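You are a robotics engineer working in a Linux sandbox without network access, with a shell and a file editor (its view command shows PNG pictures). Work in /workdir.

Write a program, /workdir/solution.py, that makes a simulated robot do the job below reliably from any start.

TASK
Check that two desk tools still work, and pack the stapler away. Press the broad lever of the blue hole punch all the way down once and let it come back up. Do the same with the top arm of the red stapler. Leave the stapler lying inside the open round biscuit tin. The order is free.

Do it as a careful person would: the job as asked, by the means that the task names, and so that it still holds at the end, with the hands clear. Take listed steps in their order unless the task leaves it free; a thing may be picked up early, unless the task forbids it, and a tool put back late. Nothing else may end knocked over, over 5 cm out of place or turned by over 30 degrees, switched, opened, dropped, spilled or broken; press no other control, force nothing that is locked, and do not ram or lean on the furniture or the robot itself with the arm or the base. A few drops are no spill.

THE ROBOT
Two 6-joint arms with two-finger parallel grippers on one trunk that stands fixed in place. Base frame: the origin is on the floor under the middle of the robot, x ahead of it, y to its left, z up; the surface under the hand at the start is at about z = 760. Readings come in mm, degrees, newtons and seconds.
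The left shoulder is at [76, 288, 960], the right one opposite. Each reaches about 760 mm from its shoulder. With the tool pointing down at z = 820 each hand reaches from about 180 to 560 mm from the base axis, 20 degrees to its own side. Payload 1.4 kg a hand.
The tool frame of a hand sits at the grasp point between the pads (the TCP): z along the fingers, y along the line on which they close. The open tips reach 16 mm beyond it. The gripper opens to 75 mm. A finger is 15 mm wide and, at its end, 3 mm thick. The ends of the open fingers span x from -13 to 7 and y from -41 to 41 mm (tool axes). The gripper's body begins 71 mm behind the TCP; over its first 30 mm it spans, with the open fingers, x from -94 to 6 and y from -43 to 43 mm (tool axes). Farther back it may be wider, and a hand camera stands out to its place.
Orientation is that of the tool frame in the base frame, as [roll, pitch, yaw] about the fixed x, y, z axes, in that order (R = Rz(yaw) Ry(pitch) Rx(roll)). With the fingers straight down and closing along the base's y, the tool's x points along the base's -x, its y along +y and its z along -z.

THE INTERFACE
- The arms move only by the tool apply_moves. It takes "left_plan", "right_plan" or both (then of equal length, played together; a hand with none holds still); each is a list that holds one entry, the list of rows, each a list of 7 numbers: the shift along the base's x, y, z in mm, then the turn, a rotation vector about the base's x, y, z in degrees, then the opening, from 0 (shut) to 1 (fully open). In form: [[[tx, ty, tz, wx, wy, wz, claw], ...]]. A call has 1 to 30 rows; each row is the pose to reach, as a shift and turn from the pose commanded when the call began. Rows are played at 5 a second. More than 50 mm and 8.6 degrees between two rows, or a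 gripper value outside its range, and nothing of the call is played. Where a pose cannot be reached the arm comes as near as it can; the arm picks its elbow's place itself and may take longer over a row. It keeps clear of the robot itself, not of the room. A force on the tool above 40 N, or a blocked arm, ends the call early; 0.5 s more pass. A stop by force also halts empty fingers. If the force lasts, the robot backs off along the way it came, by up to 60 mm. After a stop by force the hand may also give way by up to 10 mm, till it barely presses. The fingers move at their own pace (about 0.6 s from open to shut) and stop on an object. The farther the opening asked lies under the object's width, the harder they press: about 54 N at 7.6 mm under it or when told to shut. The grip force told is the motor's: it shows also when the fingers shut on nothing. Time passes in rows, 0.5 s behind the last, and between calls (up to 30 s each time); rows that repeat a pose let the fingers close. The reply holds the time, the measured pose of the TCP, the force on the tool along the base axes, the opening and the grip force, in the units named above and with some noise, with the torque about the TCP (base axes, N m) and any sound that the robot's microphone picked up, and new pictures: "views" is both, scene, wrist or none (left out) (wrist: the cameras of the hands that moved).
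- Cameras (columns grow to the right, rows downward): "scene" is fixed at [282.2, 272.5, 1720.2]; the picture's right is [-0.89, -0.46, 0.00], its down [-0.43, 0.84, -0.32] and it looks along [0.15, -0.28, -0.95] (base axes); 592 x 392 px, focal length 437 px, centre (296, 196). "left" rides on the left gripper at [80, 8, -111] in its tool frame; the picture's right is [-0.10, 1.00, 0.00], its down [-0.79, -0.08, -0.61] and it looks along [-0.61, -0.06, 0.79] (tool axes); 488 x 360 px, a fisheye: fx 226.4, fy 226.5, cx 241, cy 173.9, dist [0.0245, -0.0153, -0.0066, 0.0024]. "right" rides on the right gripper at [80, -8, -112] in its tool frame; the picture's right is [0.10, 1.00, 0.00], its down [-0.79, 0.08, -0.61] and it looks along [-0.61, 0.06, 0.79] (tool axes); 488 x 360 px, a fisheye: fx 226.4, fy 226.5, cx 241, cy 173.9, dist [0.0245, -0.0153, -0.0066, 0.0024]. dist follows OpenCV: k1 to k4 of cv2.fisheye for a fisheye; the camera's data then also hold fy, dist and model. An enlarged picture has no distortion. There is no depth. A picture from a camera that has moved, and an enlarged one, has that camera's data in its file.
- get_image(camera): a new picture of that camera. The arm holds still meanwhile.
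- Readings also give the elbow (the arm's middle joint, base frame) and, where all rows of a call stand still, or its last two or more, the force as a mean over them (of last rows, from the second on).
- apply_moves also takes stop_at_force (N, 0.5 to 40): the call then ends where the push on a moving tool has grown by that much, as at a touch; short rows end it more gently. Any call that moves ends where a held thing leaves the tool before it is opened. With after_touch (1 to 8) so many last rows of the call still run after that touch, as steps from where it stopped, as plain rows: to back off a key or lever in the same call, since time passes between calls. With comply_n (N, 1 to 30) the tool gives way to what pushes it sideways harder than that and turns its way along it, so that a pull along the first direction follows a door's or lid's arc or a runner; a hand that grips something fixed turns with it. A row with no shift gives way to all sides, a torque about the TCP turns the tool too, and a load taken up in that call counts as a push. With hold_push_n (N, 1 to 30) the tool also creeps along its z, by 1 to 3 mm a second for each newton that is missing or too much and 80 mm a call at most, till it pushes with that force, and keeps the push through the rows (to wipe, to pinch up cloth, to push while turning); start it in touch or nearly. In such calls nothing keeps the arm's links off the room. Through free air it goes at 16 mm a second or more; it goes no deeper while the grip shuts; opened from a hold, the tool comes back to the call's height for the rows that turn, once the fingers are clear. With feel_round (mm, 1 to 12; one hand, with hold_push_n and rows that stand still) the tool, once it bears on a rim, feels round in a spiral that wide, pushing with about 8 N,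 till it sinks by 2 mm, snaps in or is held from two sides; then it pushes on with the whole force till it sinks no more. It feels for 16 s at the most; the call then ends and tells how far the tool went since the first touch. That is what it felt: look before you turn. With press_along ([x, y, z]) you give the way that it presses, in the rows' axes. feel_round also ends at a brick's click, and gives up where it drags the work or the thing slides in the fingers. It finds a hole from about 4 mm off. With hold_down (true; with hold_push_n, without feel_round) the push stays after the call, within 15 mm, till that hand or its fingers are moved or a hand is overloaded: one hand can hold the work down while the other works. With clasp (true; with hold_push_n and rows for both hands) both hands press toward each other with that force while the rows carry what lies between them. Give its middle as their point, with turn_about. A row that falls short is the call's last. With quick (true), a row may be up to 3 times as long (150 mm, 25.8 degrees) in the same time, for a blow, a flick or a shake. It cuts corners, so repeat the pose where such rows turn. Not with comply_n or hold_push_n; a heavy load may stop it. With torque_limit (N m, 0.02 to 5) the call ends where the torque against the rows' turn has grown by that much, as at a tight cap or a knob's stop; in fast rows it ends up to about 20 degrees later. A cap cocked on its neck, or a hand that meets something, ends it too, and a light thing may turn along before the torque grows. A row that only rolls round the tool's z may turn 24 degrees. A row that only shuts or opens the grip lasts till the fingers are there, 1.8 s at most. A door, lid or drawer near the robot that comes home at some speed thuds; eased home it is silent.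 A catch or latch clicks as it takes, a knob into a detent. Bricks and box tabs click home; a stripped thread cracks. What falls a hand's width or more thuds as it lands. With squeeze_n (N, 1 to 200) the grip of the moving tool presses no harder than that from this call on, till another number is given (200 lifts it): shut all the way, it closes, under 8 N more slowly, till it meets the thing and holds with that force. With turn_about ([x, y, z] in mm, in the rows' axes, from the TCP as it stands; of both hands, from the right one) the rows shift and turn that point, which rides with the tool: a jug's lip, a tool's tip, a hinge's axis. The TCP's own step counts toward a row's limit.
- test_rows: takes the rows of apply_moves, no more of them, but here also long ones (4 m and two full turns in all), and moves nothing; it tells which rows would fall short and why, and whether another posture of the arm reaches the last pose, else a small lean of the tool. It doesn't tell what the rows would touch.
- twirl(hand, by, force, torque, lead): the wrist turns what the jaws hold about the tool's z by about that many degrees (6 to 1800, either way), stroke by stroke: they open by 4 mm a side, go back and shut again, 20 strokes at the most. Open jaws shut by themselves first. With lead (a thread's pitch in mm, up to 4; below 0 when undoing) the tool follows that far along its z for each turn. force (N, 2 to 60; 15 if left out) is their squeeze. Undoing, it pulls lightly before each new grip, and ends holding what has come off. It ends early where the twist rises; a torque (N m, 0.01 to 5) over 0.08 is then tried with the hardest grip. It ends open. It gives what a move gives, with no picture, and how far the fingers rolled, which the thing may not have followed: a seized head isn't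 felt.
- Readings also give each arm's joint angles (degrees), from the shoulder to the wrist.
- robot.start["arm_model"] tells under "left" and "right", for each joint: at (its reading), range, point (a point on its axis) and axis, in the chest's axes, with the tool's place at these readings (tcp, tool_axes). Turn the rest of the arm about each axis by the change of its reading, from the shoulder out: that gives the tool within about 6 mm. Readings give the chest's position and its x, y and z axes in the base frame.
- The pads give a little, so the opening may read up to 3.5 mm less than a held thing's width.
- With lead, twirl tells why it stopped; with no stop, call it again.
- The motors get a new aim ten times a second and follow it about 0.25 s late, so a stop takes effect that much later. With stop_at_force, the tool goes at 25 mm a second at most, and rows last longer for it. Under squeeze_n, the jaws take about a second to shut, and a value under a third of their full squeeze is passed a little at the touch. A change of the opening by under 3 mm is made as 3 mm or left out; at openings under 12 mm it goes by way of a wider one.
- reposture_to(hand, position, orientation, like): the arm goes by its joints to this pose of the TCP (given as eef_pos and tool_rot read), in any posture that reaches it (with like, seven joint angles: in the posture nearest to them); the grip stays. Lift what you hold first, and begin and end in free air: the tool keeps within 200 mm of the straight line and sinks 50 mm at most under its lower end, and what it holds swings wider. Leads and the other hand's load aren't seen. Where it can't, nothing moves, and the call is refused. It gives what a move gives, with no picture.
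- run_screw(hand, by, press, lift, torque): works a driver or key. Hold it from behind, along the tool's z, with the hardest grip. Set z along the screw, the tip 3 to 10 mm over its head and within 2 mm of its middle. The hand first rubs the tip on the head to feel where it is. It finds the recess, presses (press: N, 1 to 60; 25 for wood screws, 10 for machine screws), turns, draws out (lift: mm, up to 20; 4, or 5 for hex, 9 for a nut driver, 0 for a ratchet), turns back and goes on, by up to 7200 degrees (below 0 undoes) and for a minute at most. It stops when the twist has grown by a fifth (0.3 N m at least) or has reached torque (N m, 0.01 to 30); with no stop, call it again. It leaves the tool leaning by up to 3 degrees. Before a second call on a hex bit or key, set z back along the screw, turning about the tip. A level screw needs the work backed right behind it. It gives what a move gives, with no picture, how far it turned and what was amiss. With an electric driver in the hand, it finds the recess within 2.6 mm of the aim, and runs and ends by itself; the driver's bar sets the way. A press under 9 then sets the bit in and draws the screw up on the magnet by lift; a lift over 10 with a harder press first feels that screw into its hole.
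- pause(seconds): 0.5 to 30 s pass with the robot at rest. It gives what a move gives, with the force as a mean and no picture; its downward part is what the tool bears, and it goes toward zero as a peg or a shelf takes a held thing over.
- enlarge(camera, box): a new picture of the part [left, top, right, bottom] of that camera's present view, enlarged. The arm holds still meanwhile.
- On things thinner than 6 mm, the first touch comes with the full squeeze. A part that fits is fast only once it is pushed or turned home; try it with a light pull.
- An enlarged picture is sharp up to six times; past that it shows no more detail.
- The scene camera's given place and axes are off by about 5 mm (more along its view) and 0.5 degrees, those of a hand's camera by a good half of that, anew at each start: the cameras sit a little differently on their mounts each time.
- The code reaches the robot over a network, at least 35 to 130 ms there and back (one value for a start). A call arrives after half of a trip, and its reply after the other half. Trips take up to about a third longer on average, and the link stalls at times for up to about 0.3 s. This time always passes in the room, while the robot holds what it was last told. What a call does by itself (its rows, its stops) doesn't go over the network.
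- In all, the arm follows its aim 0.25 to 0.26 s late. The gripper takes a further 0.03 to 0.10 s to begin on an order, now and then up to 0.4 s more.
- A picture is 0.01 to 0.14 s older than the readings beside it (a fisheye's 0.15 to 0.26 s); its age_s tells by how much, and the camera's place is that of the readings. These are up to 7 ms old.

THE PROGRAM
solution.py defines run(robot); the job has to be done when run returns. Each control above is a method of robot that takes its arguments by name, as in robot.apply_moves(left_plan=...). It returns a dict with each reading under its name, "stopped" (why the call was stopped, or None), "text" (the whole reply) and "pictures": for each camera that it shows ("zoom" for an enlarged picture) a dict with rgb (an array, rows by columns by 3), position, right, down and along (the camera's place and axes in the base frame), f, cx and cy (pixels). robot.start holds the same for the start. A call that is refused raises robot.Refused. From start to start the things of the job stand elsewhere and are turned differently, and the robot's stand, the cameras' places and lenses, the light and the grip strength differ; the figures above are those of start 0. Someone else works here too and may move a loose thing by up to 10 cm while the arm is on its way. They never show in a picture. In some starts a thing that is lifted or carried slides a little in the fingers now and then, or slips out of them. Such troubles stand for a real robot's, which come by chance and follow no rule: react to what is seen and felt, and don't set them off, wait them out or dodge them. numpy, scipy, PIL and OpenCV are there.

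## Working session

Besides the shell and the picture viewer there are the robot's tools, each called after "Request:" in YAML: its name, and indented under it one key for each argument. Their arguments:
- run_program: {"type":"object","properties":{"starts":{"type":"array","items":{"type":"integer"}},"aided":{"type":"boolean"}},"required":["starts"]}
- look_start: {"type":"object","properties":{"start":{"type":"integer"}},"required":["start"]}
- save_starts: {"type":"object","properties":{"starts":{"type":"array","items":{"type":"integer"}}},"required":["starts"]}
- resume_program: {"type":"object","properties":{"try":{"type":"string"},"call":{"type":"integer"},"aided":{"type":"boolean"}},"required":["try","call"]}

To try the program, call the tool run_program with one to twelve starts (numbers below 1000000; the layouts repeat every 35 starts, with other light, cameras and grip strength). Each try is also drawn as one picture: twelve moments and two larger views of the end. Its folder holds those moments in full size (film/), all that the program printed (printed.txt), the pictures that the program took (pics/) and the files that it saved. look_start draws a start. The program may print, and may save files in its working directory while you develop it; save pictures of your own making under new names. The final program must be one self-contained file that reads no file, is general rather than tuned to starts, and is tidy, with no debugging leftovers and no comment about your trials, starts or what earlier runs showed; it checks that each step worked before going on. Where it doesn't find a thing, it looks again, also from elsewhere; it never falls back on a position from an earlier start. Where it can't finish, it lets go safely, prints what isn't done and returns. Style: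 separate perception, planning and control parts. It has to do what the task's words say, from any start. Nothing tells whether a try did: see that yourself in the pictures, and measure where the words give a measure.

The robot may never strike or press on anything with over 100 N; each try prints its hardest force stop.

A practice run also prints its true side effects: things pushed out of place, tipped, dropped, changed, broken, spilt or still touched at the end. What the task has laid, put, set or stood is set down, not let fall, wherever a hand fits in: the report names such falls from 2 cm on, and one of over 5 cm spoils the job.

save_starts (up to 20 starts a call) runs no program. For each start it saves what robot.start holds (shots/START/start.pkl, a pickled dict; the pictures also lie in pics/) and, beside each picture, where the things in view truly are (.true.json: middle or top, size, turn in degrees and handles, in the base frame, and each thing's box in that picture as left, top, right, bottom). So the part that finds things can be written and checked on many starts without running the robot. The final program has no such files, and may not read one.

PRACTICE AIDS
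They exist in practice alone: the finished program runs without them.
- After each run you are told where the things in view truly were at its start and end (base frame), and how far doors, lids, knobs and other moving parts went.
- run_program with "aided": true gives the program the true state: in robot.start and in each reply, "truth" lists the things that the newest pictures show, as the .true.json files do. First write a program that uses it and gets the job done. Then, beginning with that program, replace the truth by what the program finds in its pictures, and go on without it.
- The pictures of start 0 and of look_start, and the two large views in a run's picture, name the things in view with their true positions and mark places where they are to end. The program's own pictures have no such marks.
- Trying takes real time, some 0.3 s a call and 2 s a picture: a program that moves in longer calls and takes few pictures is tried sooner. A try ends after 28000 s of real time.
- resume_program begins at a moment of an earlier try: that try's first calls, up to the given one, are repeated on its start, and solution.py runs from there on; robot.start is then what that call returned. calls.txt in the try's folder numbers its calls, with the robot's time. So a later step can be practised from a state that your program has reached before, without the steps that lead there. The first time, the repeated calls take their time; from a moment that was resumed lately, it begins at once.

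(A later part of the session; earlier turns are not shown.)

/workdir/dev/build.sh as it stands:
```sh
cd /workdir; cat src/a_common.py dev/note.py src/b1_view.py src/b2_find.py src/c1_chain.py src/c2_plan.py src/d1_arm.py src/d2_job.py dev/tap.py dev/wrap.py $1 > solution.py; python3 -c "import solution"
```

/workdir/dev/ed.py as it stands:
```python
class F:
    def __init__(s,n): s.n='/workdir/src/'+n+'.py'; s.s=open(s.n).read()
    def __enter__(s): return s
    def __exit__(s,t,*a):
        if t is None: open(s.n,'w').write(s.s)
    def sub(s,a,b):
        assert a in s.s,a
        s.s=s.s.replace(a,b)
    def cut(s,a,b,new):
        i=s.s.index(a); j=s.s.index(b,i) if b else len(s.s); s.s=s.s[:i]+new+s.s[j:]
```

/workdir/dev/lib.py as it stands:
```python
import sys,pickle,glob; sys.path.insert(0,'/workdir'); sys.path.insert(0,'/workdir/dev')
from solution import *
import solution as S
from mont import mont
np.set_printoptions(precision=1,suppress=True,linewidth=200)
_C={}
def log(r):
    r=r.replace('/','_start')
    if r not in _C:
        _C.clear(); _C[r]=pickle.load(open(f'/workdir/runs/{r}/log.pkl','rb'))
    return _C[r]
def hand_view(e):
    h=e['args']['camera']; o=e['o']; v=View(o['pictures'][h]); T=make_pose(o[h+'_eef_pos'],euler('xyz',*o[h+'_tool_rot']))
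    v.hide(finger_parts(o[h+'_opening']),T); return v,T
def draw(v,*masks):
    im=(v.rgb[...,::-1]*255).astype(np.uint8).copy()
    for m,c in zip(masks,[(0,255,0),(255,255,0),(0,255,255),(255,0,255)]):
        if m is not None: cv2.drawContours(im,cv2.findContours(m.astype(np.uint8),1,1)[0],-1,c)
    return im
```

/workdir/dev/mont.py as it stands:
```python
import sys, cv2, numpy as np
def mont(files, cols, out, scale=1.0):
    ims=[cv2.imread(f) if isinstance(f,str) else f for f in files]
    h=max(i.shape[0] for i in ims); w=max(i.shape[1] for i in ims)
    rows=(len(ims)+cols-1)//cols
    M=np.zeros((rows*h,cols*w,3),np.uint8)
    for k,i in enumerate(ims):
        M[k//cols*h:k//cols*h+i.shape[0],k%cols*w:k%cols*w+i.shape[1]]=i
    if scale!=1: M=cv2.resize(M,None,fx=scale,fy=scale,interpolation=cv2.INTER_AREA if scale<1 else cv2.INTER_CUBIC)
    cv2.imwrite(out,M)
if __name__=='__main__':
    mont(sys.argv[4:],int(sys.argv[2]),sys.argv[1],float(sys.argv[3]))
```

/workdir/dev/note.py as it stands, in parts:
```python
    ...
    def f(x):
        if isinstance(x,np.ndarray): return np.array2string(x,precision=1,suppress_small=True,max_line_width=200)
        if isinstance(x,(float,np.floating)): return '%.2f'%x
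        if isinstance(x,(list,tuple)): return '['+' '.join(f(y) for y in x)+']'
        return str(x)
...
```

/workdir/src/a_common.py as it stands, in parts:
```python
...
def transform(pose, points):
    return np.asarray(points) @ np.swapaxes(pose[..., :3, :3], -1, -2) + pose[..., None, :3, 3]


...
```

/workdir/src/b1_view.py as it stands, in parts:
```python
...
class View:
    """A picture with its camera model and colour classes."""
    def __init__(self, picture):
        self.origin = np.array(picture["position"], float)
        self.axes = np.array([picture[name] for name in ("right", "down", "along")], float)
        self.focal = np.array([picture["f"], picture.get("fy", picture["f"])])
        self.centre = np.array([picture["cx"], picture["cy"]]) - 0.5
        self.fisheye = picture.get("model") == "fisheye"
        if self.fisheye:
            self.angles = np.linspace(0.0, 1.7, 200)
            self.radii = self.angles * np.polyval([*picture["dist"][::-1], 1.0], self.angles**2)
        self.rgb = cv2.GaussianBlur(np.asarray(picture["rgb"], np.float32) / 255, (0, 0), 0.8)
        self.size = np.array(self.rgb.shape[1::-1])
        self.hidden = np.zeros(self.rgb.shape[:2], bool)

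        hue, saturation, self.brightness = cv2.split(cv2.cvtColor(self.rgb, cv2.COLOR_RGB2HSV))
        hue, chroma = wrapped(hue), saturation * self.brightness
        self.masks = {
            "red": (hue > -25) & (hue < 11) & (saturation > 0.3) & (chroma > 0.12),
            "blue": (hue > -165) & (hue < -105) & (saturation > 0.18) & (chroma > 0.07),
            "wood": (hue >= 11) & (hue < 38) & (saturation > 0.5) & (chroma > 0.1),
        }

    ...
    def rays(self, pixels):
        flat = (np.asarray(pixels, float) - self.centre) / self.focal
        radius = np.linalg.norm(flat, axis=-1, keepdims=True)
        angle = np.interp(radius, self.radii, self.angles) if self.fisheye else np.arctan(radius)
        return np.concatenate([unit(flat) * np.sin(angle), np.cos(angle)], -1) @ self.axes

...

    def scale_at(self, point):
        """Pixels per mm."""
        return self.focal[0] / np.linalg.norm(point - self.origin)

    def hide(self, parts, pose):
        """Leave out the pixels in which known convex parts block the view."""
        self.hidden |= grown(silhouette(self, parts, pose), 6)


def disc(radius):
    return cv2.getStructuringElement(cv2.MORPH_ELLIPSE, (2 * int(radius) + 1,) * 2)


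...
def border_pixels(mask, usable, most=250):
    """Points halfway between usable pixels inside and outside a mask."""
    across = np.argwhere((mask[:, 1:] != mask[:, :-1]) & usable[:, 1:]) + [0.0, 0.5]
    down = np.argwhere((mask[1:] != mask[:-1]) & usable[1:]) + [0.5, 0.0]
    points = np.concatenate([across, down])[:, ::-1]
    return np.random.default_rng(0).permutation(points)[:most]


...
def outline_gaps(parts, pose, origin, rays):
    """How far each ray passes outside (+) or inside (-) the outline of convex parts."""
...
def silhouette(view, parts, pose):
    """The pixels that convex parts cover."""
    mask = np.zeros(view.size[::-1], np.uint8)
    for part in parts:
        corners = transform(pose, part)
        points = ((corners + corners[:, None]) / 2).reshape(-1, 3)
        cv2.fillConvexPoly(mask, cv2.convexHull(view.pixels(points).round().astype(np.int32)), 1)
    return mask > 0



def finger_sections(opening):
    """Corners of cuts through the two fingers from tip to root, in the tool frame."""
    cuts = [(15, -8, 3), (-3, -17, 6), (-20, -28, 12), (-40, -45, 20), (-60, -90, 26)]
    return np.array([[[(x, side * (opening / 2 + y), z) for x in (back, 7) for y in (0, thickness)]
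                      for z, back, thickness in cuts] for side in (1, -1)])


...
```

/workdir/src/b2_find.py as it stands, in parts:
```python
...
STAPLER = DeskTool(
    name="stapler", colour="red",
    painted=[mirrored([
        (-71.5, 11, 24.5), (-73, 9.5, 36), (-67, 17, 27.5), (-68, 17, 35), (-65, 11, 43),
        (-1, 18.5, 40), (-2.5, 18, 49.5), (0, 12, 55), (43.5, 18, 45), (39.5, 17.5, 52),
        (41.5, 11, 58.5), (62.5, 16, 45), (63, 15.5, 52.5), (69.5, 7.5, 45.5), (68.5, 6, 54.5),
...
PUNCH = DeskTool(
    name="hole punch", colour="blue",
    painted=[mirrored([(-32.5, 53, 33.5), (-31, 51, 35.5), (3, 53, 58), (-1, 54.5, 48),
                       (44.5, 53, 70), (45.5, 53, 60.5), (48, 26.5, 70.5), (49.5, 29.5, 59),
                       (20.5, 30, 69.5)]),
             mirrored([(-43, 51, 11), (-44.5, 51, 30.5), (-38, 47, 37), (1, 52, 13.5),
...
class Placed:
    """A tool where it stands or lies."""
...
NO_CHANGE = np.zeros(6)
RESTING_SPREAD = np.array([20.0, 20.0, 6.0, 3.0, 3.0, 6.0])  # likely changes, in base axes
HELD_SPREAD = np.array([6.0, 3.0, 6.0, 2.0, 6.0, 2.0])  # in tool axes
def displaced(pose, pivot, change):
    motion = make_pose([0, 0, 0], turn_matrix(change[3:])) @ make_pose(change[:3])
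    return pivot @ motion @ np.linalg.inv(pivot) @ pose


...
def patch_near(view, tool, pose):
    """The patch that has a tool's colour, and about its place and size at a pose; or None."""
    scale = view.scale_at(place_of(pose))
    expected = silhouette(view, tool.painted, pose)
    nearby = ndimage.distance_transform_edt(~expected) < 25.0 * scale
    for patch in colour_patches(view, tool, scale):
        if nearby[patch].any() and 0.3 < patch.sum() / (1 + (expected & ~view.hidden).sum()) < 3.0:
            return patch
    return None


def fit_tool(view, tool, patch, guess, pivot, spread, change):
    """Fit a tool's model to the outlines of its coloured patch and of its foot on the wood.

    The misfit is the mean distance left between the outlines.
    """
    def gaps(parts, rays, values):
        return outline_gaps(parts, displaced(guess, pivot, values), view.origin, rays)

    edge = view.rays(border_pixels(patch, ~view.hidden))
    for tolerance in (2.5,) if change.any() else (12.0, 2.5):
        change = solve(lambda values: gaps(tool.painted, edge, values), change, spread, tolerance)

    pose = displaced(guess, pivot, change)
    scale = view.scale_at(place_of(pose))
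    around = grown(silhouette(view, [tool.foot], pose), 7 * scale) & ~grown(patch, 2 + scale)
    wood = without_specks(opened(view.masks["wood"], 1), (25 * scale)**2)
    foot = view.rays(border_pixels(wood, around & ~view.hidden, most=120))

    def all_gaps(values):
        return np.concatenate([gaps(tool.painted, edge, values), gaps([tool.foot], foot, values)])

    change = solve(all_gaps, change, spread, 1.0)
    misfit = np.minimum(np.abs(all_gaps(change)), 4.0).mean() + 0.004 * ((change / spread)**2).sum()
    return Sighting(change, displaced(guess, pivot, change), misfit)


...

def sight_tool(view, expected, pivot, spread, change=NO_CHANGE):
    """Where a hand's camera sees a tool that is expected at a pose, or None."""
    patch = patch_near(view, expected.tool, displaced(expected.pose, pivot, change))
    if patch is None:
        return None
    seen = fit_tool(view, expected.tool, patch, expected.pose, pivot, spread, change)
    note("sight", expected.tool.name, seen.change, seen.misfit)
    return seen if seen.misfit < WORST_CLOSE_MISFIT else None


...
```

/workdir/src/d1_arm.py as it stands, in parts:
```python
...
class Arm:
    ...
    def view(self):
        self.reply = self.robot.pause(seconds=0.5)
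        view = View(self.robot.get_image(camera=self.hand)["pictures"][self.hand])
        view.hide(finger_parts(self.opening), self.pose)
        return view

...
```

View /workdir/dev/m1.png

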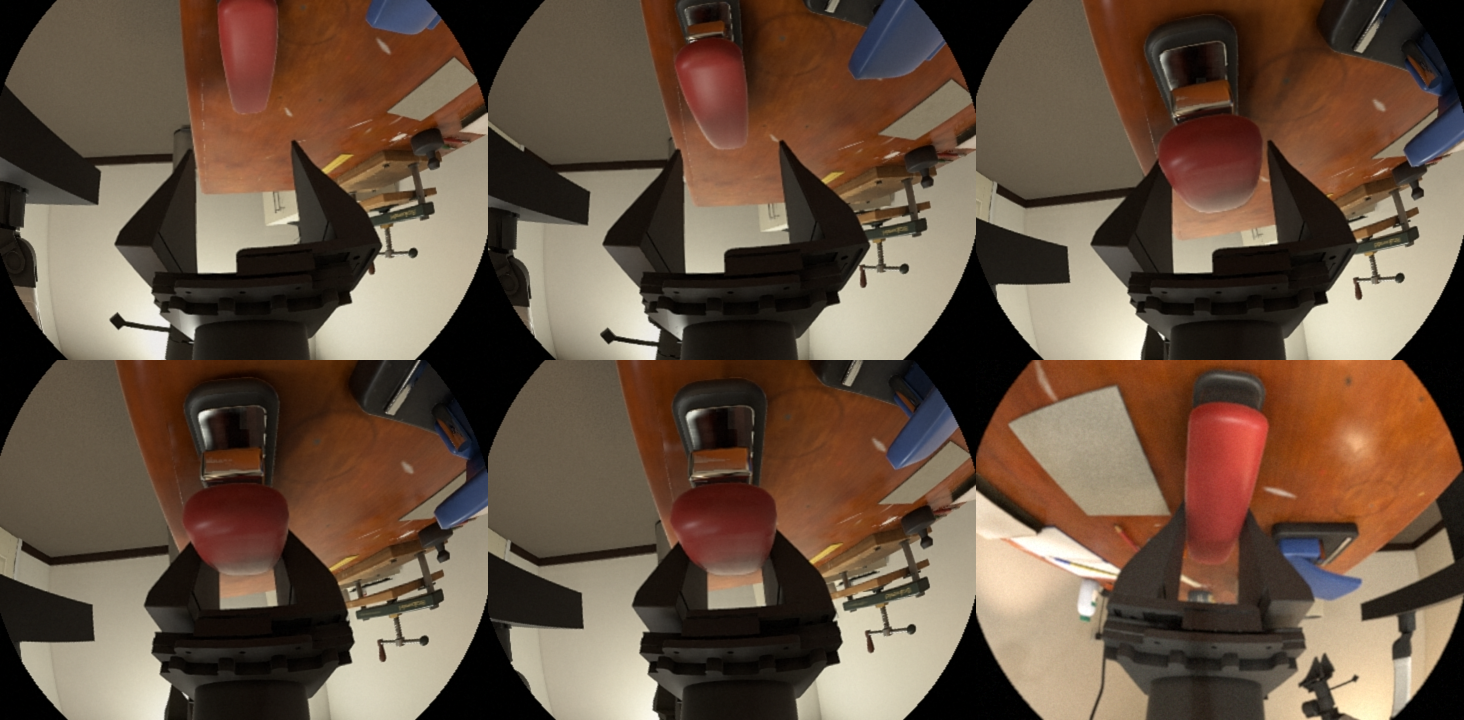

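```bash
cd /workdir/dev && cat > t9.py <<'EOF'
from lib import *
# usage: t9.py run:idx,idx ...   overlay of fits
ims=[]
def kind(x):
    t=STAPLER if x[0]=='stapler' else PUNCH
    return Placed(t,x[2])
for a in sys.argv[1:]:
    r,ii=a.split(':'); L=log(r)
    for i in map(int,ii.split(',')):
        e=L[i]; v,T=hand_view(e); n,args=e['fits'][0]; p=kind(args[0]); h=e['args']['camera']
        if args[2] is not None and args[2][0]<10: v.hide([finger_sections(e['o'][h+'_opening']).reshape(-1,3)],T)
        ch=args[3] if len(args)>3 else NO_CHANGE
        patch=patch_near(v,p.tool,displaced(p.pose,args[1],ch))
        if patch is None: print(i,'no patch'); ims.append(draw(v,v.masks[p.tool.colour],silhouette(v,p.tool.painted,p.pose),v.hidden)); continue
        s=fit_tool(v,p.tool,patch,p.pose,args[1],args[2],ch); print(i,s.change,round(s.misfit,2))
        ims.append(draw(v,patch,silhouette(v,p.tool.painted,s.pose),silhouette(v,[p.tool.foot],s.pose),v.hidden))
mont([im[:260,100:400] for im in ims],3,'/workdir/dev/m1.png',1.7)
EOF
python3 t9.py 010/17:103,107,129,133,137,82
```

```text
103 [16.9  7.  -7.5  2.3  2.6 -1.7] 0.59
107 [13.7 -4.6 -9.4 12.6 -0.1 -2.8] 1.08
129 [13.6 -1.  -5.5  6.8 -0.4 -1.6] 1.3
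133 [ 0.7  2.1 -6.2 -0.7  5.1  1.6] 1.26
137 no patch
82 [ 4.2 -0.3 18.6  0.2 -1.3  0.5] 0.51
```

View /workdir/dev/m1.png

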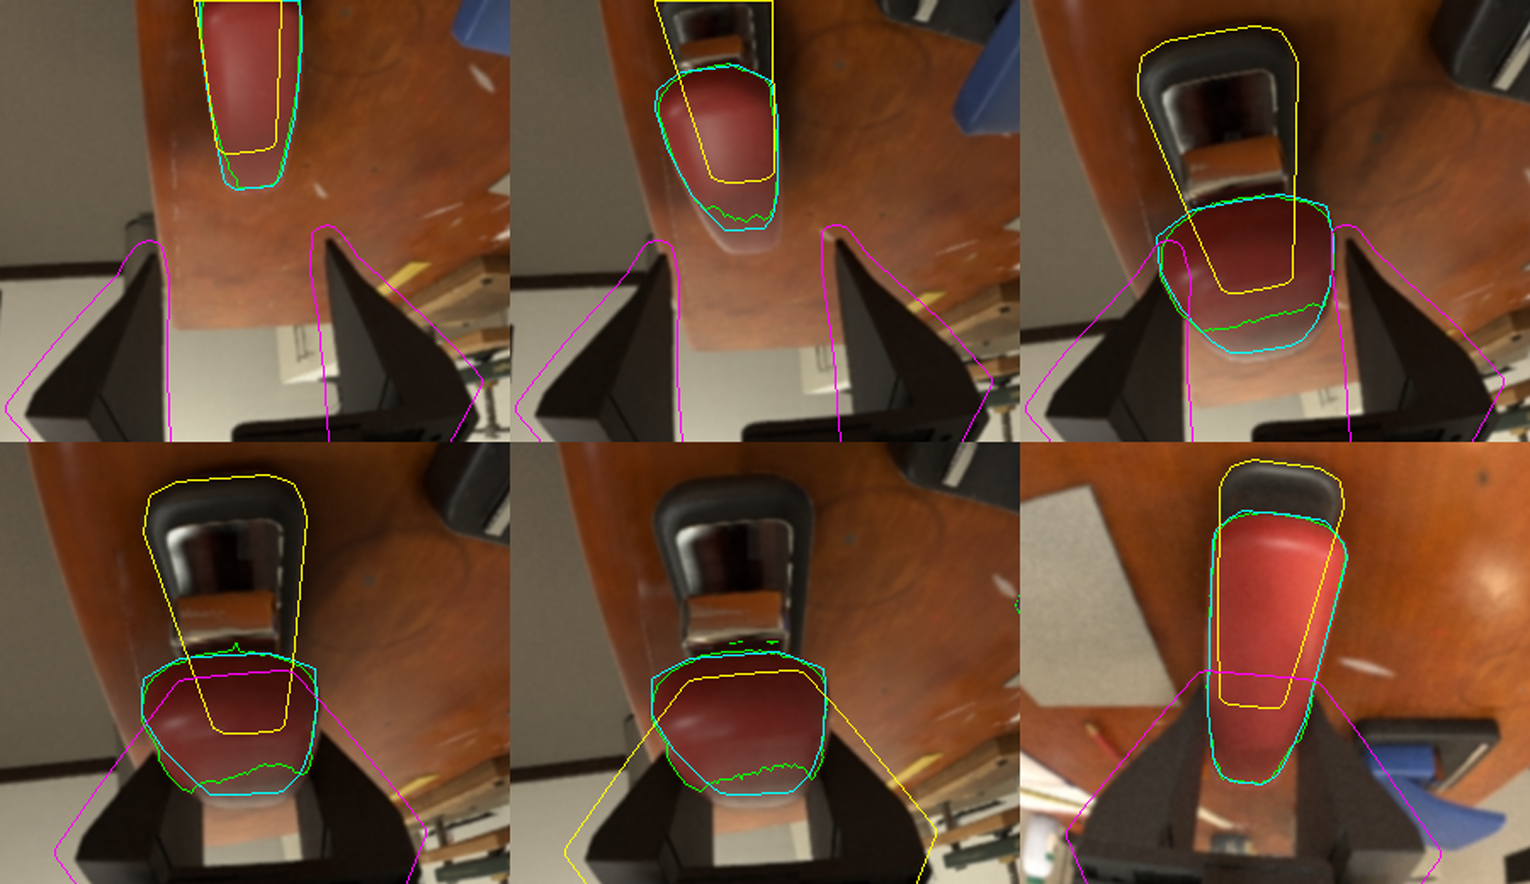

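```bash
cd /workdir/dev && cat > mkset.py <<'EOF'
from lib import *
# collect all recorded wrist fits into one file
out=[]
for r in sorted(sum([glob.glob('/workdir/runs/%s*'%a) for a in sys.argv[2:]],[])):
    r=r.split('/')[-1]; L=log(r)
    for i,e in enumerate(L):
        if 'fits' in e and e['name']=='get_image':
            h=e['args']['camera']; o=e['o']
            out.append(dict(run=r,i=i,args=e['args'],fits=e['fits'],T=e['T'],o={k:o[k] for k in ('pictures',h+'_eef_pos',h+'_tool_rot',h+'_opening')}))
pickle.dump(out,open(sys.argv[1],'wb')); print(len(out))
EOF
python3 mkset.py set1.pkl 008 009 010; nproc
cat > t10.py <<'EOF'
from lib import *
D=pickle.load(open('set1.pkl','rb'))
G=[];E=[]
for e in D[::2]:
    n,args=e['fits'][0]
    if n!='sight_tool' or args[0][0]!='stapler': continue
    v,T=hand_view(e); ch=args[3] if len(args)>3 else NO_CHANGE
    patch=patch_near(v,STAPLER,displaced(args[0][2],args[1],ch))
    if patch is None: continue
    s=fit_tool(v,STAPLER,patch,args[0][2],args[1],args[2],ch)
    px=border_pixels(patch,~v.hidden); gap=outline_gaps(STAPLER.painted,s.pose,v.origin,v.rays(px))
    im=np.sqrt(v.rgb); g=np.sqrt((cv2.Sobel(im,-1,1,0)**2+cv2.Sobel(im,-1,0,1)**2).sum(-1))/8
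    g=cv2.dilate(g,disc(1))
    G.append(ndimage.map_coordinates(g,px.T[::-1],order=1)); E.append(gap)
G=np.concatenate(G);E=np.concatenate(E)
for lo,hi in((-99,-4),(-4,-2),(-2,-1),(-1,1),(1,2),(2,99)):
    m=(E>lo)&(E<=hi); print(lo,hi,m.sum(),np.percentile(G[m],[2,10,25,50,75,90])*1000)
EOF
python3 t10.py
```

```text
524
2
-99 -4 1269 [ 6.9  8.9 12.1 19.6 28.2 36.9]
-4 -2 405 [ 6.3  8.1 10.3 17.2 22.9 41.6]
-2 -1 1512 [  9.1  13.2  34.7  68.   93.7 121.9]
-1 1 28912 [ 15.2  34.9  53.3  75.6  98.  122.8]
1 2 1321 [ 15.3  30.8  57.6  75.3  96.8 118.8]
2 99 294 [13.1 27.8 36.9 53.2 74.7 95.8]
```

```bash
cd /workdir/dev && python3 - <<'EOF'
from ed import F
with F('b1_view') as f:
    f.sub('''        self.hidden = np.zeros(self.rgb.shape[:2], bool)
''','''        self.hidden = np.zeros(self.rgb.shape[:2], bool)
        self.contrast = cv2.morphologyEx(np.sqrt(self.rgb), cv2.MORPH_GRADIENT, disc(2)).sum(-1)
''')
    f.sub('''    def scale_at(self, point):''','''    def crisp(self, border):
        """Those pixels of a border that lie on an edge, and not where a colour fades into glare."""
        contrast = ndimage.map_coordinates(self.contrast, border.T[::-1], order=1)
        return border[contrast >= 0.4 * np.percentile([0.0, *contrast], 60)]

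    def scale_at(self, point):''')
    f.sub("    return mask > 0\n\n\n\n","    return mask > 0\n\n\n")
with F('b2_find') as f:
    f.sub("edge = view.rays(border_pixels(patch, ~view.hidden))","edge = view.rays(view.crisp(border_pixels(patch, ~view.hidden)))")
    f.sub('''        if nearby[patch].any() and 0.3 < patch.sum() / (1 + (expected & ~view.hidden).sum()) < 3.0:
''','''        if nearby[patch].any() and 0.3 * (expected & ~view.hidden).sum() < patch.sum() < 3 * expected.sum():
''')
EOF
sh build.sh
cat > t11.py <<'EOF'
from lib import *
D=pickle.load(open(sys.argv[1],'rb'))
crisp=View.crisp
res={}
for mode in ('old','crisp','crisp-nohull'):
    View.crisp=(lambda s,b:b) if mode=='old' else crisp
    R=[];H=[];prev=None;last=None
    for e in D:
        n,args=e['fits'][0]
        if n!='sight_tool': continue
        tool=STAPLER if args[0][0]=='stapler' else PUNCH
        held=args[2][0]<10
        if mode=='crisp-nohull' and not held: continue
        v,T=hand_view(e); h=e['args']['camera']
        if held:
            if mode!='crisp-nohull': v.hide([finger_sections(e['o'][h+'_opening']).reshape(-1,3)],T)
            s=sight_tool(v,Placed(tool,args[0][2]),T,HELD_SPREAD)
            if s is None: print(mode,'none',e['run'],e['i']); continue
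            rel=np.linalg.inv(T)@s.pose
            if last and last[0]==(e['run'],h) and e['i']-last[2]<14:
                d=np.linalg.norm(transform(rel,STAPLER.corners)-transform(last[1],STAPLER.corners),axis=1).max(); H.append(d)
                if d>5: print(mode,e['run'],e['i'],round(d,1),round(s.misfit,2))
            last=((e['run'],h),rel,e['i'])
        else:
            s=sight_tool(v,Placed(tool,args[0][2]),args[1],RESTING_SPREAD,args[3])
            if s is None: print(mode,'none rest',e['run'],e['i']); prev=None; continue
            if args[3].any() and prev is not None: R.append(np.r_[np.abs(s.change-prev),s.misfit])
            prev=s.change
    if R: print(mode,'rest',len(R)); print(np.percentile(R,[50,90,98,100],axis=0).round(2))
    print(mode,'held',len(H),np.percentile(H,[50,75,90,95]))
EOF
python3 t11.py set1.pkl
```

```text
Traceback (most recent call last):
  File "/workdir/dev/t11.py", line 15, in <module>
    if held:
       ^^^^
ValueError: The truth value of an array with more than one element is ambiguous. Use a.any() or a.all()
```

```bash
cd /workdir/dev && python3 - <<'EOF'
from lib import *
D=pickle.load(open('set1.pkl','rb'))
seen=set()
for e in D:
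    n,a=e['fits'][0]
    k=(e['run'][:3],n,len(a))
    if k not in seen: seen.add(k); print(k,[ (type(x).__name__, np.shape(x) if isinstance(x,np.ndarray) else '') for x in a])
EOF
```

```text
('008', 'sight_tool', 3) [('str', ''), ('ndarray', (4, 4)), ('ndarray', (4, 4))]
('008', 'sight_grip', 2) [('ndarray', (4, 4)), ('ndarray', (4, 4))]
('008', 'sight_tin', 2) [('ndarray', (4, 4)), ('ndarray', (4, 4))]
('009', 'sight_tool', 4) [('tuple', ''), ('ndarray', (4, 4)), ('ndarray', (6,)), ('ndarray', (6,))]
('009', 'sight_tool', 3) [('tuple', ''), ('ndarray', (4, 4)), ('ndarray', (6,))]
('010', 'sight_tool', 4) [('tuple', ''), ('ndarray', (4, 4)), ('ndarray', (6,)), ('ndarray', (6,))]
('010', 'sight_tool', 3) [('tuple', ''), ('ndarray', (4, 4)), ('ndarray', (6,))]
```

```bash
cd /workdir/dev && python3 mkset.py set1.pkl 009 010 && time python3 t11.py set1.pkl
```

```text
333
old 009_start13 134 13.2 0.35
old 009_start14 91 5.3 0.31
old 009_start14 94 8.7 0.41
old 009_start15 136 10.2 0.34
old none rest 009_start16 41
old 009_start16 111 5.2 0.47
old 009_start16 116 5.7 0.48
old 009_start6 95 15.2 0.46
old 009_start6 100 7.7 0.46
old 009_start7 135 8.7 0.39
old 010_start15 149 14.8 0.45
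old 010_start15 153 6.2 0.34
old 010_start16 127 5.1 0.65
old 010_start16 135 11.8 0.5
old 010_start16 139 6.9 0.5
old 010_start17 82 20.9 0.51
old 010_start17 188 18.9 0.5
old 010_start18 92 10.2 0.47
old 010_start18 98 8.8 0.35
old 010_start19 131 7.6 0.32
old none rest 010_start37 49
old 010_start37 150 6.9 0.48
old 010_start37 156 9.2 0.28
old 010_start37 166 8.5 0.32
old none rest 010_start39 106
old 010_start39 189 11.1 0.46
old rest 151
[[ 0.6  0.8  0.6  0.3  0.3  0.2  0.5]
 [ 3.   2.7  2.8  3.1  1.9  0.9  1.2]
 [ 5.8 10.1  4.6  6.3  6.2  2.6  1.4]
 [59.4 53.  12.9 10.3  7.   7.6  1.9]]
old held 83 [ 2.7  5.3 10.  13. ]
crisp 009_start13 134 13.5 0.35
crisp 009_start14 91 5.3 0.31
crisp 009_start14 94 8.7 0.41
crisp 009_start15 136 10.0 0.34
crisp none rest 009_start16 41
crisp 009_start16 111 5.2 0.47
crisp 009_start16 116 5.7 0.48
crisp 009_start6 95 15.0 0.46
crisp 009_start6 100 7.7 0.46
crisp 009_start7 135 8.7 0.39
crisp 010_start15 149 14.8 0.45
crisp 010_start15 153 6.2 0.34
crisp 010_start16 127 5.3 0.65
crisp 010_start16 135 11.8 0.5
crisp 010_start16 139 6.9 0.5
crisp 010_start17 82 20.9 0.51
crisp 010_start17 188 18.8 0.51
crisp 010_start18 92 10.2 0.47
crisp 010_start18 98 8.8 0.35
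crisp 010_start19 131 7.6 0.32
crisp none rest 010_start37 49
crisp 010_start37 150 6.9 0.48
crisp 010_start37 156 9.2 0.28
crisp 010_start37 166 8.5 0.32
crisp none rest 010_start39 106
crisp 010_start39 189 11.1 0.44
crisp rest 151
[[ 0.7  0.8  0.6  0.3  0.3  0.2  0.4]
 [ 2.1  2.6  2.1  2.4  1.9  0.9  0.8]
 [ 5.7  5.9  8.5  4.9  5.4  1.5  1.2]
 [59.4 52.9 12.8  7.7  7.   7.7  1.9]]
crisp held 83 [ 2.7  5.3  9.9 13.3]
crisp-nohull 009_start13 134 11.9 0.35
crisp-nohull 009_start14 94 10.3 0.42
crisp-nohull 009_start15 132 5.6 1.07
crisp-nohull 009_start15 136 6.1 0.41
crisp-nohull 009_start16 111 6.7 0.58
crisp-nohull 009_start6 95 7.6 0.59
crisp-nohull 009_start6 100 9.2 0.46
crisp-nohull 009_start7 135 7.7 0.4
crisp-nohull 009_start7 139 5.1 0.59
crisp-nohull 010_start15 149 13.1 0.49
crisp-nohull 010_start15 157 10.7 0.44
crisp-nohull 010_start16 135 12.2 0.54
crisp-nohull 010_start16 143 7.7 0.56
crisp-nohull 010_start17 82 20.9 0.52
crisp-nohull 010_start17 188 19.3 0.52
crisp-nohull 010_start18 92 5.6 0.48
crisp-nohull 010_start18 101 9.4 0.47
crisp-nohull 010_start19 131 6.1 0.35
crisp-nohull 010_start19 139 8.4 0.32
crisp-nohull 010_start37 150 6.1 0.95
crisp-nohull 010_start39 189 10.6 0.46
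crisp-nohull held 83 [ 2.9  5.   9.4 11.8]
real	0m43.825s
user	0m42.778s
sys	0m0.646s
```

```bash
cd /workdir/dev && for s in 15 16 39; do grep -E "held|closed|sight tin|released|plan [lr]" ../runs/010_start$s/notes.txt | tail -13; echo; done
```

```text
135 closed 34.60 [-0.1 -0.9  0.7] [-1.1 -0.4  0. ]
137 held 0.00 34.60 [[424.00 -158.00 776.00] 90.00 0 [760.00 792.00]]
141 held 2.62 34.60 [[425.00 -157.00 800.00] 90.00 1 [784.00 816.00]]
144 held 3.92 34.60 [[426.00 -159.00 907.00] 89.00 8 [882.00 931.00]]
149 held 16.26 34.60 [[515.00 163.00 909.00] 169.00 1 [892.00 926.00]]
149 sight tin [-16.8  -3.8  -4.8   0.5   2.2   0. ] 0.63
153 held 6.45 34.60 [[511.00 172.00 890.00] 171.00 6 [866.00 914.00]]
153 sight tin [-15.   -5.4  -1.6  -0.    4.   -0. ] 0.50
157 held 10.49 34.60 [[513.00 169.00 873.00] 170.00 6 [849.00 897.00]]
157 sight tin [-14.7  -5.8  -2.9   0.6   4.7  -0. ] 0.62
160 held 0.50 34.60 [[509.00 169.00 820.00] 170.00 11 [790.00 850.00]]
160 sight tin [-14.7  -7.2  -2.9   0.4   3.7  -0. ] 0.47
172 released [[519.00 166.00 780.00] 170.00 0 [764.00 796.00]]

121 closed 34.40 [ 2.3 -0.8 -1.6] [-0.3 -0.7  0.2]
123 held 0.00 34.40 [[390.00 -183.00 779.00] 89.00 11 [760.00 798.00]]
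127 held 5.07 34.40 [[388.00 -183.00 803.00] 89.00 10 [784.00 822.00]]
130 held 4.78 34.40 [[388.00 -185.00 907.00] 89.00 12 [885.00 929.00]]
135 held 10.33 34.40 [[432.00 194.00 914.00] 169.00 11 [888.00 939.00]]
135 sight tin [ 6.2 -6.6 -0.1  1.3 -0.3 -0. ] 0.52
139 held 6.98 34.40 [[451.00 204.00 896.00] 171.00 11 [874.00 917.00]]
139 sight tin [ 6.7 -6.7 -0.4  1.5 -0.   0. ] 0.48
143 held 8.25 34.40 [[452.00 204.00 876.00] 171.00 11 [855.00 897.00]]
143 sight tin [ 7.3 -6.2 -0.5  1.   1.2  0. ] 0.57
146 held 1.11 34.30 [[451.00 205.00 829.00] 171.00 11 [807.00 851.00]]
146 sight tin [ 5.9 -6.5 -1.5  0.7  0.2  0. ] 0.38
154 released [[446.00 208.00 780.00] 170.00 0 [764.00 796.00]]

172 closed 34.00 [-0.2  0.4 -0.2] [-0.4 -0.3  0.2]
174 held 0.00 34.00 [[352.00 -183.00 776.00] 90.00 0 [760.00 792.00]]
179 held 2.98 34.00 [[351.00 -184.00 802.00] 90.00 1 [784.00 819.00]]
183 held 5.23 34.00 [[351.00 -185.00 905.00] 90.00 8 [879.00 931.00]]
189 held 13.84 34.00 [[472.00 205.00 912.00] 170.00 2 [894.00 931.00]]
189 sight tin [-3.6  0.2 -6.2 -0.8  1.1 -0. ] 0.59
193 held 3.28 34.00 [[466.00 200.00 890.00] 171.00 7 [867.00 914.00]]
193 sight tin [-1.9  1.1 -6.3 -1.   1.6  0. ] 0.53
197 held 3.71 34.00 [[467.00 199.00 872.00] 171.00 7 [848.00 896.00]]
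197 sight tin [-0.8  2.3 -6.3 -1.1  2.   0. ] 0.46
200 held 5.91 34.00 [[469.00 199.00 828.00] 171.00 7 [805.00 852.00]]
200 sight tin [ 0.   1.3 -7.2 -1.4  1.9  0. ] 0.53
208 released [[467.00 201.00 780.00] 171.00 0 [764.00 796.00]]
```

```bash
cd /workdir/dev && awk '$1>=100 && $1<=123' ../runs/010_start16/notes.txt | grep -v locate | cut -c1-200; python3 t9.py 010/15:144,149,153 010/16:130,135,139 010/39:183,189,193
```

```text
102 survey [[ 490.6  -48.3 -180. ] [ 395.7 -180.5  -90.3] [452.5 203.8   0. ]] True
102 options [[2.50 left True] [10.78 left False] [16.59 left False] [8.20 right True] [7.69 right False] [10.20 right False]]
102 plan left [ 0.  0. 34.] [ 32.7   0.  -46.7] [452.5 203.8 764. ] -10.00 True
107 sight stapler [ -9.8 -14.    5.6   1.9  -2.9   0. ] 0.55
108   miss [-0.4 -1.5 -3.6] [0. 0. 0. 0. 0. 0.]
109   miss [-1.   0.2 -2. ] [-0.2  0.5 -0.3 -0.1 -0.4 -0.1]
111 sight stapler [-13.6 -13.3   4.5   1.6  -6.6   0.5] 0.35
112   miss [ 0.5 -1.2 10.7] [-0.2  0.5 -0.3 -0.1 -0.4 -0.1]
113   miss [-0.  -0.8  5.6] [-0.2 -0.7  0.4 -0.5 -0.3  0.1]
114   miss [-0.1  0.1  1.8] [-0.2 -1.2  0.4 -0.5 -0.1  0.2]
115   miss [ -2.7   4.3 -18.8] [-0.2 -1.2  0.4 -0.5 -0.1  0.2]
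116   miss [-0.3  1.9 -5.8] [-0.2  0.1  0.8 -0.8 -0.   0.2]
117   miss [ 0.5 -0.8  3. ] [-0.1  0.9  0.1 -0.1 -0.   0.1]
119 sight stapler [ -7.8 -13.4  -0.6   5.4  -1.4  -0.6] 1.41
121 closed 34.40 [ 2.3 -0.8 -1.6] [-0.3 -0.7  0.2]
123 sight stapler [-1.2 -3.8 -2.5 -3.8  1.9  3.2] 0.88
123 held 0.00 34.40 [[390.00 -183.00 779.00] 89.00 11 [760.00 798.00]]
144 [-0.3 -0.6 -0.6  1.1 -0.5 -0.3] 0.73
149 [-4.6  1.  -5.1 -0.1 -6.  -0.6] 0.45
153 [-1.6  0.3 -2.2 -0.1 -2.7 -0. ] 0.34
130 [ 0.2  0.7  0.1  0.9  0.4 -1.4] 0.69
135 [-3.6 -1.2 -3.3  0.5 -4.8 -0. ] 0.5
139 [-1.4  0.6 -2.9  0.4 -2.7 -0.3] 0.5
183 [-0.5 -0.9  0.8  1.4 -0.4  0.2] 0.64
189 [-1.9  1.2 -4.8  0.4 -4.3 -0.7] 0.44
193 [-0.4  0.1 -1.2  0.2 -1.4 -0.1] 0.35
```

View /workdir/dev/m1.png

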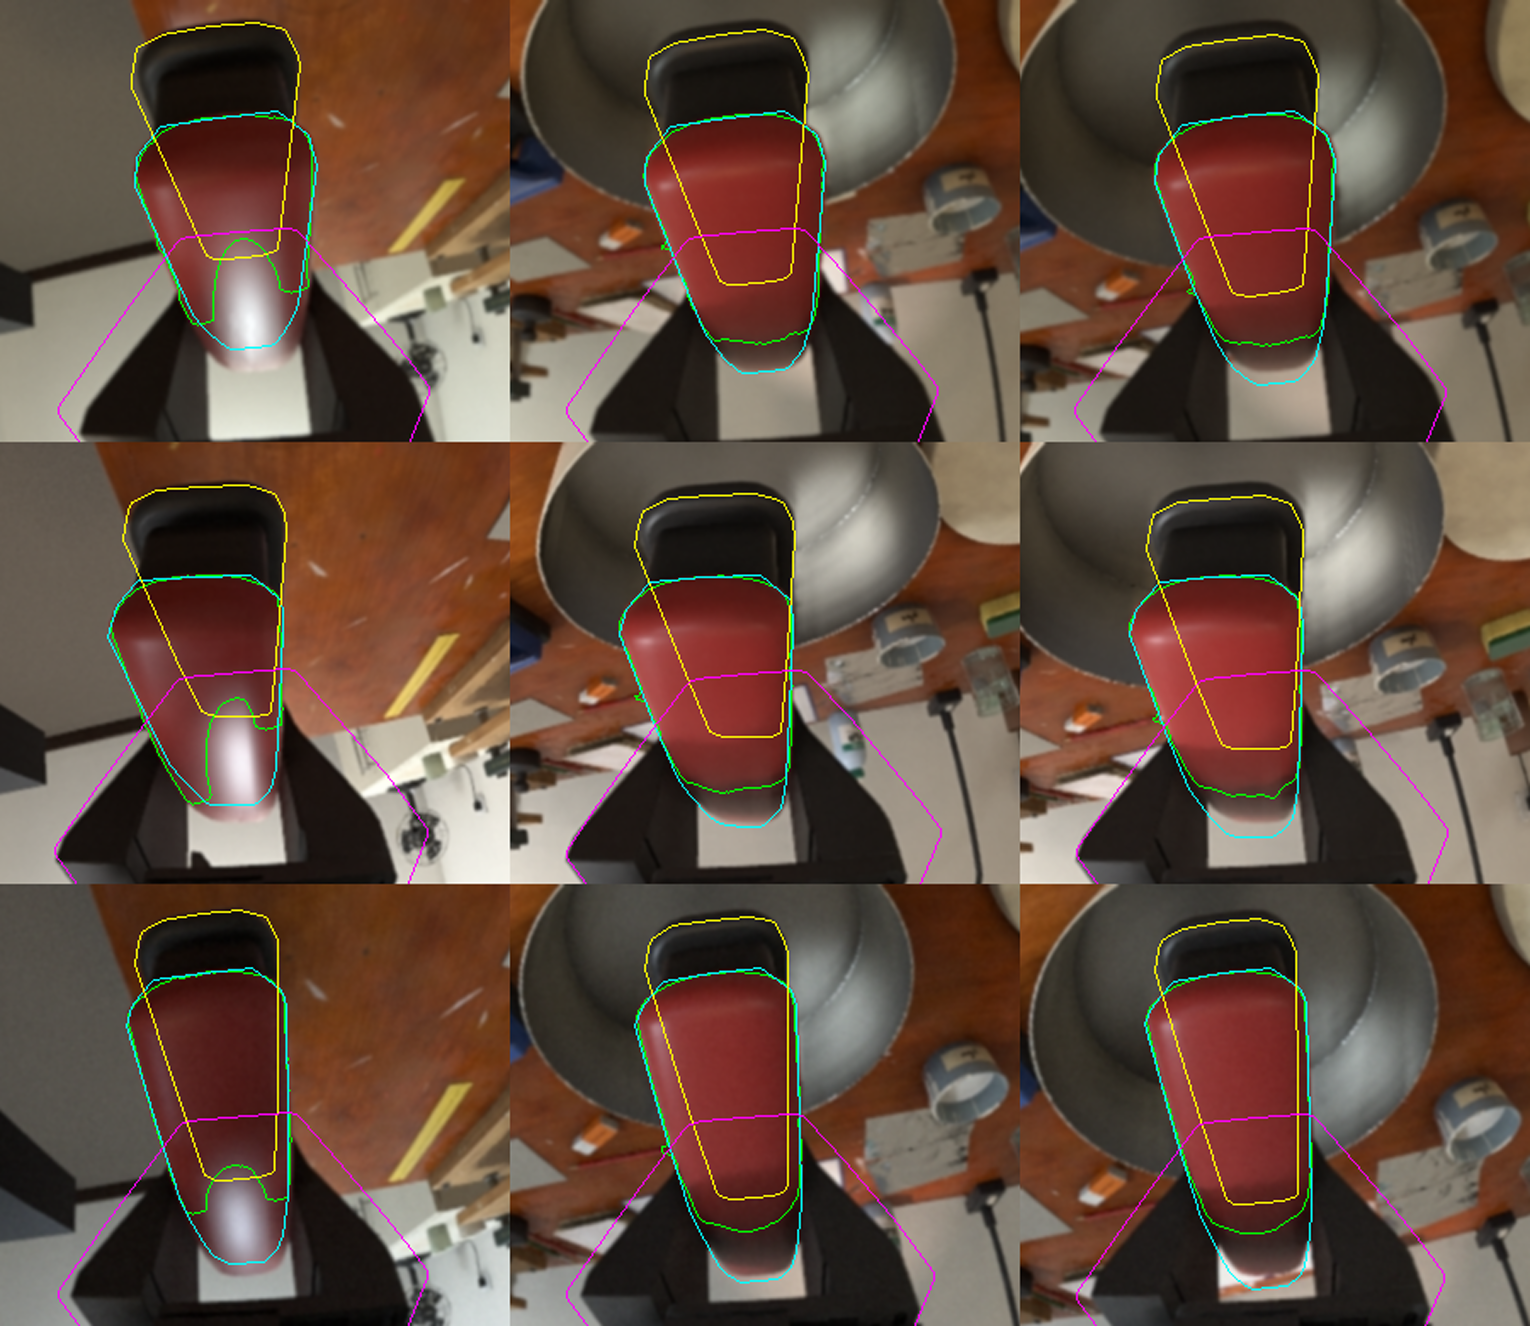

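```bash
cd /workdir/dev && cat > t12.py <<'EOF'
from lib import *
D=pickle.load(open(sys.argv[1],'rb'))
for mode in ('hull','nohull'):
    last=None; print(mode)
    for e in D:
        n,args=e['fits'][0]
        if n!='sight_tool' or not args[2][0]<10: continue
        v,T=hand_view(e); h=e['args']['camera']
        if mode=='hull': v.hide([finger_sections(e['o'][h+'_opening']).reshape(-1,3)],T)
        if last and last[0]==(e['run'],h) and e['i']-last[2]<14:
            p=Placed(STAPLER,T@last[1]); patch=patch_near(v,STAPLER,p.pose)
            a,b=(fit_tool(v,STAPLER,patch,p.pose,T,sp,NO_CHANGE) for sp in (HELD_SPREAD/1000,HELD_SPREAD))
            print(' %.2f-%.2f'%(a.misfit,b.misfit),end=''); last[2]=e['i']
            if last[3]: print('(tilt %d)'%e['T']['stapler']['tilt'],end=''); last[3]=0
        else:
            s=sight_tool(v,Placed(STAPLER,args[0][2]),T,HELD_SPREAD)
            print('\n',e['run'][2:],h[0],s.change,'%.2f |'%s.misfit,end='')
            last=[(e['run'],h),np.linalg.inv(T)@s.pose,e['i'],1]
    print()
EOF
python3 t12.py set1.pkl
```

```text
hull

 9_start13 r [ 0.7  2.1  1.8  0.8  1.8 -0.8] 0.86 | 0.94-0.83(tilt 2)
 9_start13 l [ 1.6  0.6  0.9 -2.5  3.   1.1] 0.59 | 0.86-0.64(tilt 1) 0.96-0.50 2.45-0.37 2.50-0.34 2.54-0.32
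 9_start14 r [ 0.4 -1.1  2.4  0.9  2.1  0.1] 0.72 | 0.88-0.71(tilt 2) 0.70-0.52 1.30-0.31 1.25-0.37 1.05-0.33
 9_start15 r [ 2.1 -0.1 -0.4 -0.5  0.7 -0.5] 1.04 | 0.98-0.98(tilt 1)
 9_start15 l [ 1.9  1.   2.7  2.   8.9 -0.3] 0.64 | 0.77-0.64(tilt 1) 0.76-0.55 0.80-0.35 0.88-0.39 0.71-0.44
 9_start16 r [ 3.7  1.   0.4  0.5  2.  -0.1] 0.68 | 0.64-0.59(tilt 1) 0.80-0.70 0.80-0.48 0.91-0.47 0.88-0.42
 9_start6 r [ 2.7  1.7  2.6 -1.3  5.3 -0. ] 0.66 | 0.66-0.59(tilt 1) 0.99-0.78 2.60-0.45 3.49-0.42 3.46-0.43
 9_start7 r [-0.2  3.4  0.5 -0.1  0.8 -0.2] 0.88 | 0.93-0.84(tilt 1)
 9_start7 l [ 0.7  0.2  0.7 -1.5  2.5  1.4] 0.63 | 0.65-0.51(tilt 1) 0.89-0.50 1.06-0.39 1.36-0.48 1.27-0.47
 0_start15 r [ 2.6 -0.1 -0.7 -0.3  0.9 -0.4] 0.97 | 0.72-0.62(tilt 1)
 0_start15 l [ 5.3  1.9  1.  -0.6  6.   0.8] 0.79 | 0.79-0.67(tilt 1) 1.00-0.71 0.73-0.46 0.91-0.39 0.83-0.47 0.94-0.42
 0_start16 r [ 0.8  0.9 -0.8 -1.1  0.9 -0.3] 0.40 | 0.39-0.37(tilt 0)
 0_start16 l [-1.3 -3.8 -2.7 -3.8  1.8  3.1] 0.89 | 0.75-0.65(tilt 10) 0.79-0.67 1.13-0.51 0.89-0.51 0.86-0.46 0.92-0.43
 0_start17 r [ 1.2  0.2  2.4 -1.   3.1 -0.1] 0.56 | 3.46-0.51(tilt 0)
 0_start17 l [ 0.7  2.1 -6.2 -0.7  5.1  1.6] 1.26 | 0.76-0.68(tilt 8)
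 0_start17 l [ 0.8  2.  -2.1  2.4  3.  -3.3] 0.74 | 0.85-0.67(tilt 1) 1.01-0.64 1.00-0.52
 0_start17 l [-0.5  2.7 -9.3  1.   2.1 -0.2] 0.78 | 0.84-0.63(tilt 4)
 0_start17 l [-3.4  2.1 -8.2  0.9 -0.  -0. ] 0.71 | 0.89-0.65(tilt 4)
 0_start18 r [-1.6 -0.8  1.5 -0.2  4.6 -0.3] 0.58 | 0.71-0.57(tilt 0) 0.78-0.59 0.82-0.45 0.56-0.43 0.70-0.38 0.56-0.38
 0_start19 r [-1.9  1.1 -2.2  0.1  1.6 -0.1] 0.38 | 0.47-0.36(tilt 1)
 0_start19 l [-0.2  1.6 -2.8 -0.8  0.2  0.2] 0.40 | 0.56-0.47(tilt 0) 0.64-0.46 0.48-0.33 2.10-0.29 2.21-0.31 2.06-0.29
 0_start35 r [-2.2  1.7 -2.5 -0.2  1.2 -0.2] 0.35 | 0.36-0.35(tilt 1)
 0_start35 l [-0.1  3.1 -0.8 -1.1 -0.2 -0.6] 1.13 |
 0_start35 l [ 1.9  3.2 -0.4 -0.2  0.2 -1.2] 0.69 |
 0_start35 l [-1.4  3.  -2.  -0.6 -0.5 -1.3] 1.30 |
 0_start35 l [ 0.9  2.5  0.2  0.4 -0.7 -1.4] 0.72 |
 0_start35 l [-0.5  3.3  0.6 -0.  -0.3 -1.4] 0.71 |
 0_start37 r [ 0.2 -1.3 -1.9 -1.8  1.2 -0.2] 0.44 | 0.43-0.42(tilt 1)
 0_start37 l [ 4.1 -0.1  2.8 -0.5  2.1  0.4] 0.53 | 0.50-0.41(tilt 0) 1.58-0.48 1.45-0.30 1.38-0.34 1.44-0.36 1.20-0.37
 0_start39 r [-2.7 -1.4 -2.4 -0.8  1.   0.5] 0.35 | 0.43-0.36(tilt 1)
 0_start39 r [ 1.3 -1.2 -0.3 -0.3  0.5  0. ] 0.43 | 0.43-0.39(tilt 0)
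 0_start39 l [ 3.1 -1.2 -1.  -1.7  1.4  0.7] 0.63 | 0.72-0.54(tilt 1) 1.04-0.52 0.89-0.52 0.87-0.38 0.66-0.39 0.59-0.42
nohull

 9_start13 r [ 0.7  1.9  1.5  0.9  1.7 -0.7] 0.87 | 0.92-0.83(tilt 2)
 9_start13 l [ 1.7  1.2  1.4 -2.7  3.3  0.6] 1.39 | 1.44-1.33(tilt 1) 1.55-1.21 2.61-0.41 2.61-0.38 2.72-0.35
 9_start14 r [ 0.3 -1.1  1.   0.8  1.   0.1] 0.84 | 0.95-0.77(tilt 2) 0.74-0.62 1.30-0.30 1.30-0.41 1.04-0.31
 9_start15 r [ 2.3 -0.9  0.8  0.   1.3  0.2] 1.29 | 1.19-1.19(tilt 1)
 9_start15 l [ 2.5  0.9  4.8  2.  10.7 -0.1] 1.23 | 1.49-1.35(tilt 1) 1.37-1.09 0.90-0.43 0.99-0.49 0.85-0.54
 9_start16 r [ 3.   0.8 -1.3  0.5  0.2  0.1] 0.66 | 0.63-0.60(tilt 1) 0.74-0.66 1.38-0.58 1.29-0.60 1.04-0.57
 9_start6 r [ 3.1  1.7  3.4 -1.2  6.  -0.1] 0.84 | 0.70-0.66(tilt 1) 1.07-0.88 2.51-0.60 3.51-0.43 3.43-0.45
 9_start7 r [-0.2  3.6  0.5 -0.2  0.8 -0.5] 0.98 | 1.10-1.01(tilt 1)
 9_start7 l [ 0.9  0.8  1.1 -1.9  2.9  0.9] 0.73 | 1.13-0.96(tilt 1) 1.43-1.10 1.10-0.42 1.47-0.57 1.39-0.53
 0_start15 r [ 2.6  0.1 -0.6 -0.4  1.  -0.6] 1.07 | 0.77-0.66(tilt 1)
 0_start15 l [ 6.6  2.7  3.9 -1.   8.5  0.2] 1.36 | 1.49-1.40(tilt 1) 1.52-1.22 0.90-0.53 1.10-0.47 0.97-0.51 1.11-0.48
 0_start16 r [ 0.7  1.1 -1.1 -1.1  0.7 -0.5] 0.48 | 0.48-0.45(tilt 0)
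 0_start16 l [-1.3 -5.2 -2.3 -3.5  2.   4.5] 1.23 | 1.07-0.98(tilt 10) 1.21-1.08 1.13-0.54 0.97-0.67 0.97-0.61 0.94-0.50
 0_start17 r [ 1.3 -0.3  2.5 -0.7  3.2  0.3] 0.59 | 3.44-0.52(tilt 0)
 0_start17 l [ 0.9  2.6 -6.2 -0.9  5.2  1.1] 1.27 | 0.79-0.68(tilt 8)
 0_start17 l [ 0.8  2.  -2.1  2.4  3.  -3.2] 0.73 | 0.84-0.66(tilt 1) 1.10-0.77 1.04-0.53
 0_start17 l [-0.6  2.6 -9.6  1.   2.  -0.1] 0.77 | 0.83-0.63(tilt 4)
 0_start17 l [-3.4  2.  -8.5  0.9 -0.1 -0. ] 0.70 | 0.87-0.64(tilt 4)
 0_start18 r [-1.8 -0.9  1.  -0.2  4.2 -0.3] 0.60 | 0.74-0.61(tilt 0) 0.81-0.63 0.87-0.47 0.58-0.46 0.76-0.50 0.64-0.45
 0_start19 r [-1.9  0.5 -1.1  0.3  2.3  0.6] 0.45 | 0.53-0.42(tilt 1)
 0_start19 l [-0.2  2.1 -2.2 -1.1  0.5 -0.3] 0.61 | 0.58-0.49(tilt 0) 0.97-0.83 0.50-0.36 2.15-0.34 2.07-0.33 1.95-0.35
 0_start35 r [-2.4  1.7 -0.5 -0.1  2.3 -0.1] 0.66 | 0.71-0.69(tilt 1)
 0_start35 l [-0.2  3.5 -0.8 -1.4 -0.3 -0.8] 1.09 |
 0_start35 l [ 1.8  3.2 -0.8 -0.2  0.  -1.3] 0.69 |
 0_start35 l [-1.5  3.1 -2.  -0.8 -0.5 -1.4] 1.27 |
 0_start35 l [ 0.9  2.5 -0.1  0.4 -0.8 -1.5] 0.72 |
 0_start35 l [-0.5  3.4  0.3 -0.1 -0.4 -1.5] 0.70 |
 0_start37 r [ 0.2 -1.9 -2.  -1.5  1.1  0.3] 0.44 | 0.44-0.43(tilt 1)
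 0_start37 l [ 4.2 -0.3  2.8 -0.4  2.   0.6] 0.57 | 0.59-0.50(tilt 0) 1.92-1.02 1.78-0.36 1.78-0.35 1.67-0.38 1.46-0.55
 0_start39 r [-2.9 -1.7 -0.9 -0.7  2.   0.8] 0.41 | 0.47-0.43(tilt 1)
 0_start39 r [ 1.3 -1.1 -0.6 -0.4  0.4 -0.1] 0.42 | 0.45-0.43(tilt 0)
 0_start39 l [ 3.1 -1.1 -0.9 -1.6  1.4  0.6] 0.65 | 0.74-0.52(tilt 1) 1.38-0.83 0.90-0.55 0.85-0.36 0.65-0.42 0.66-0.51
```

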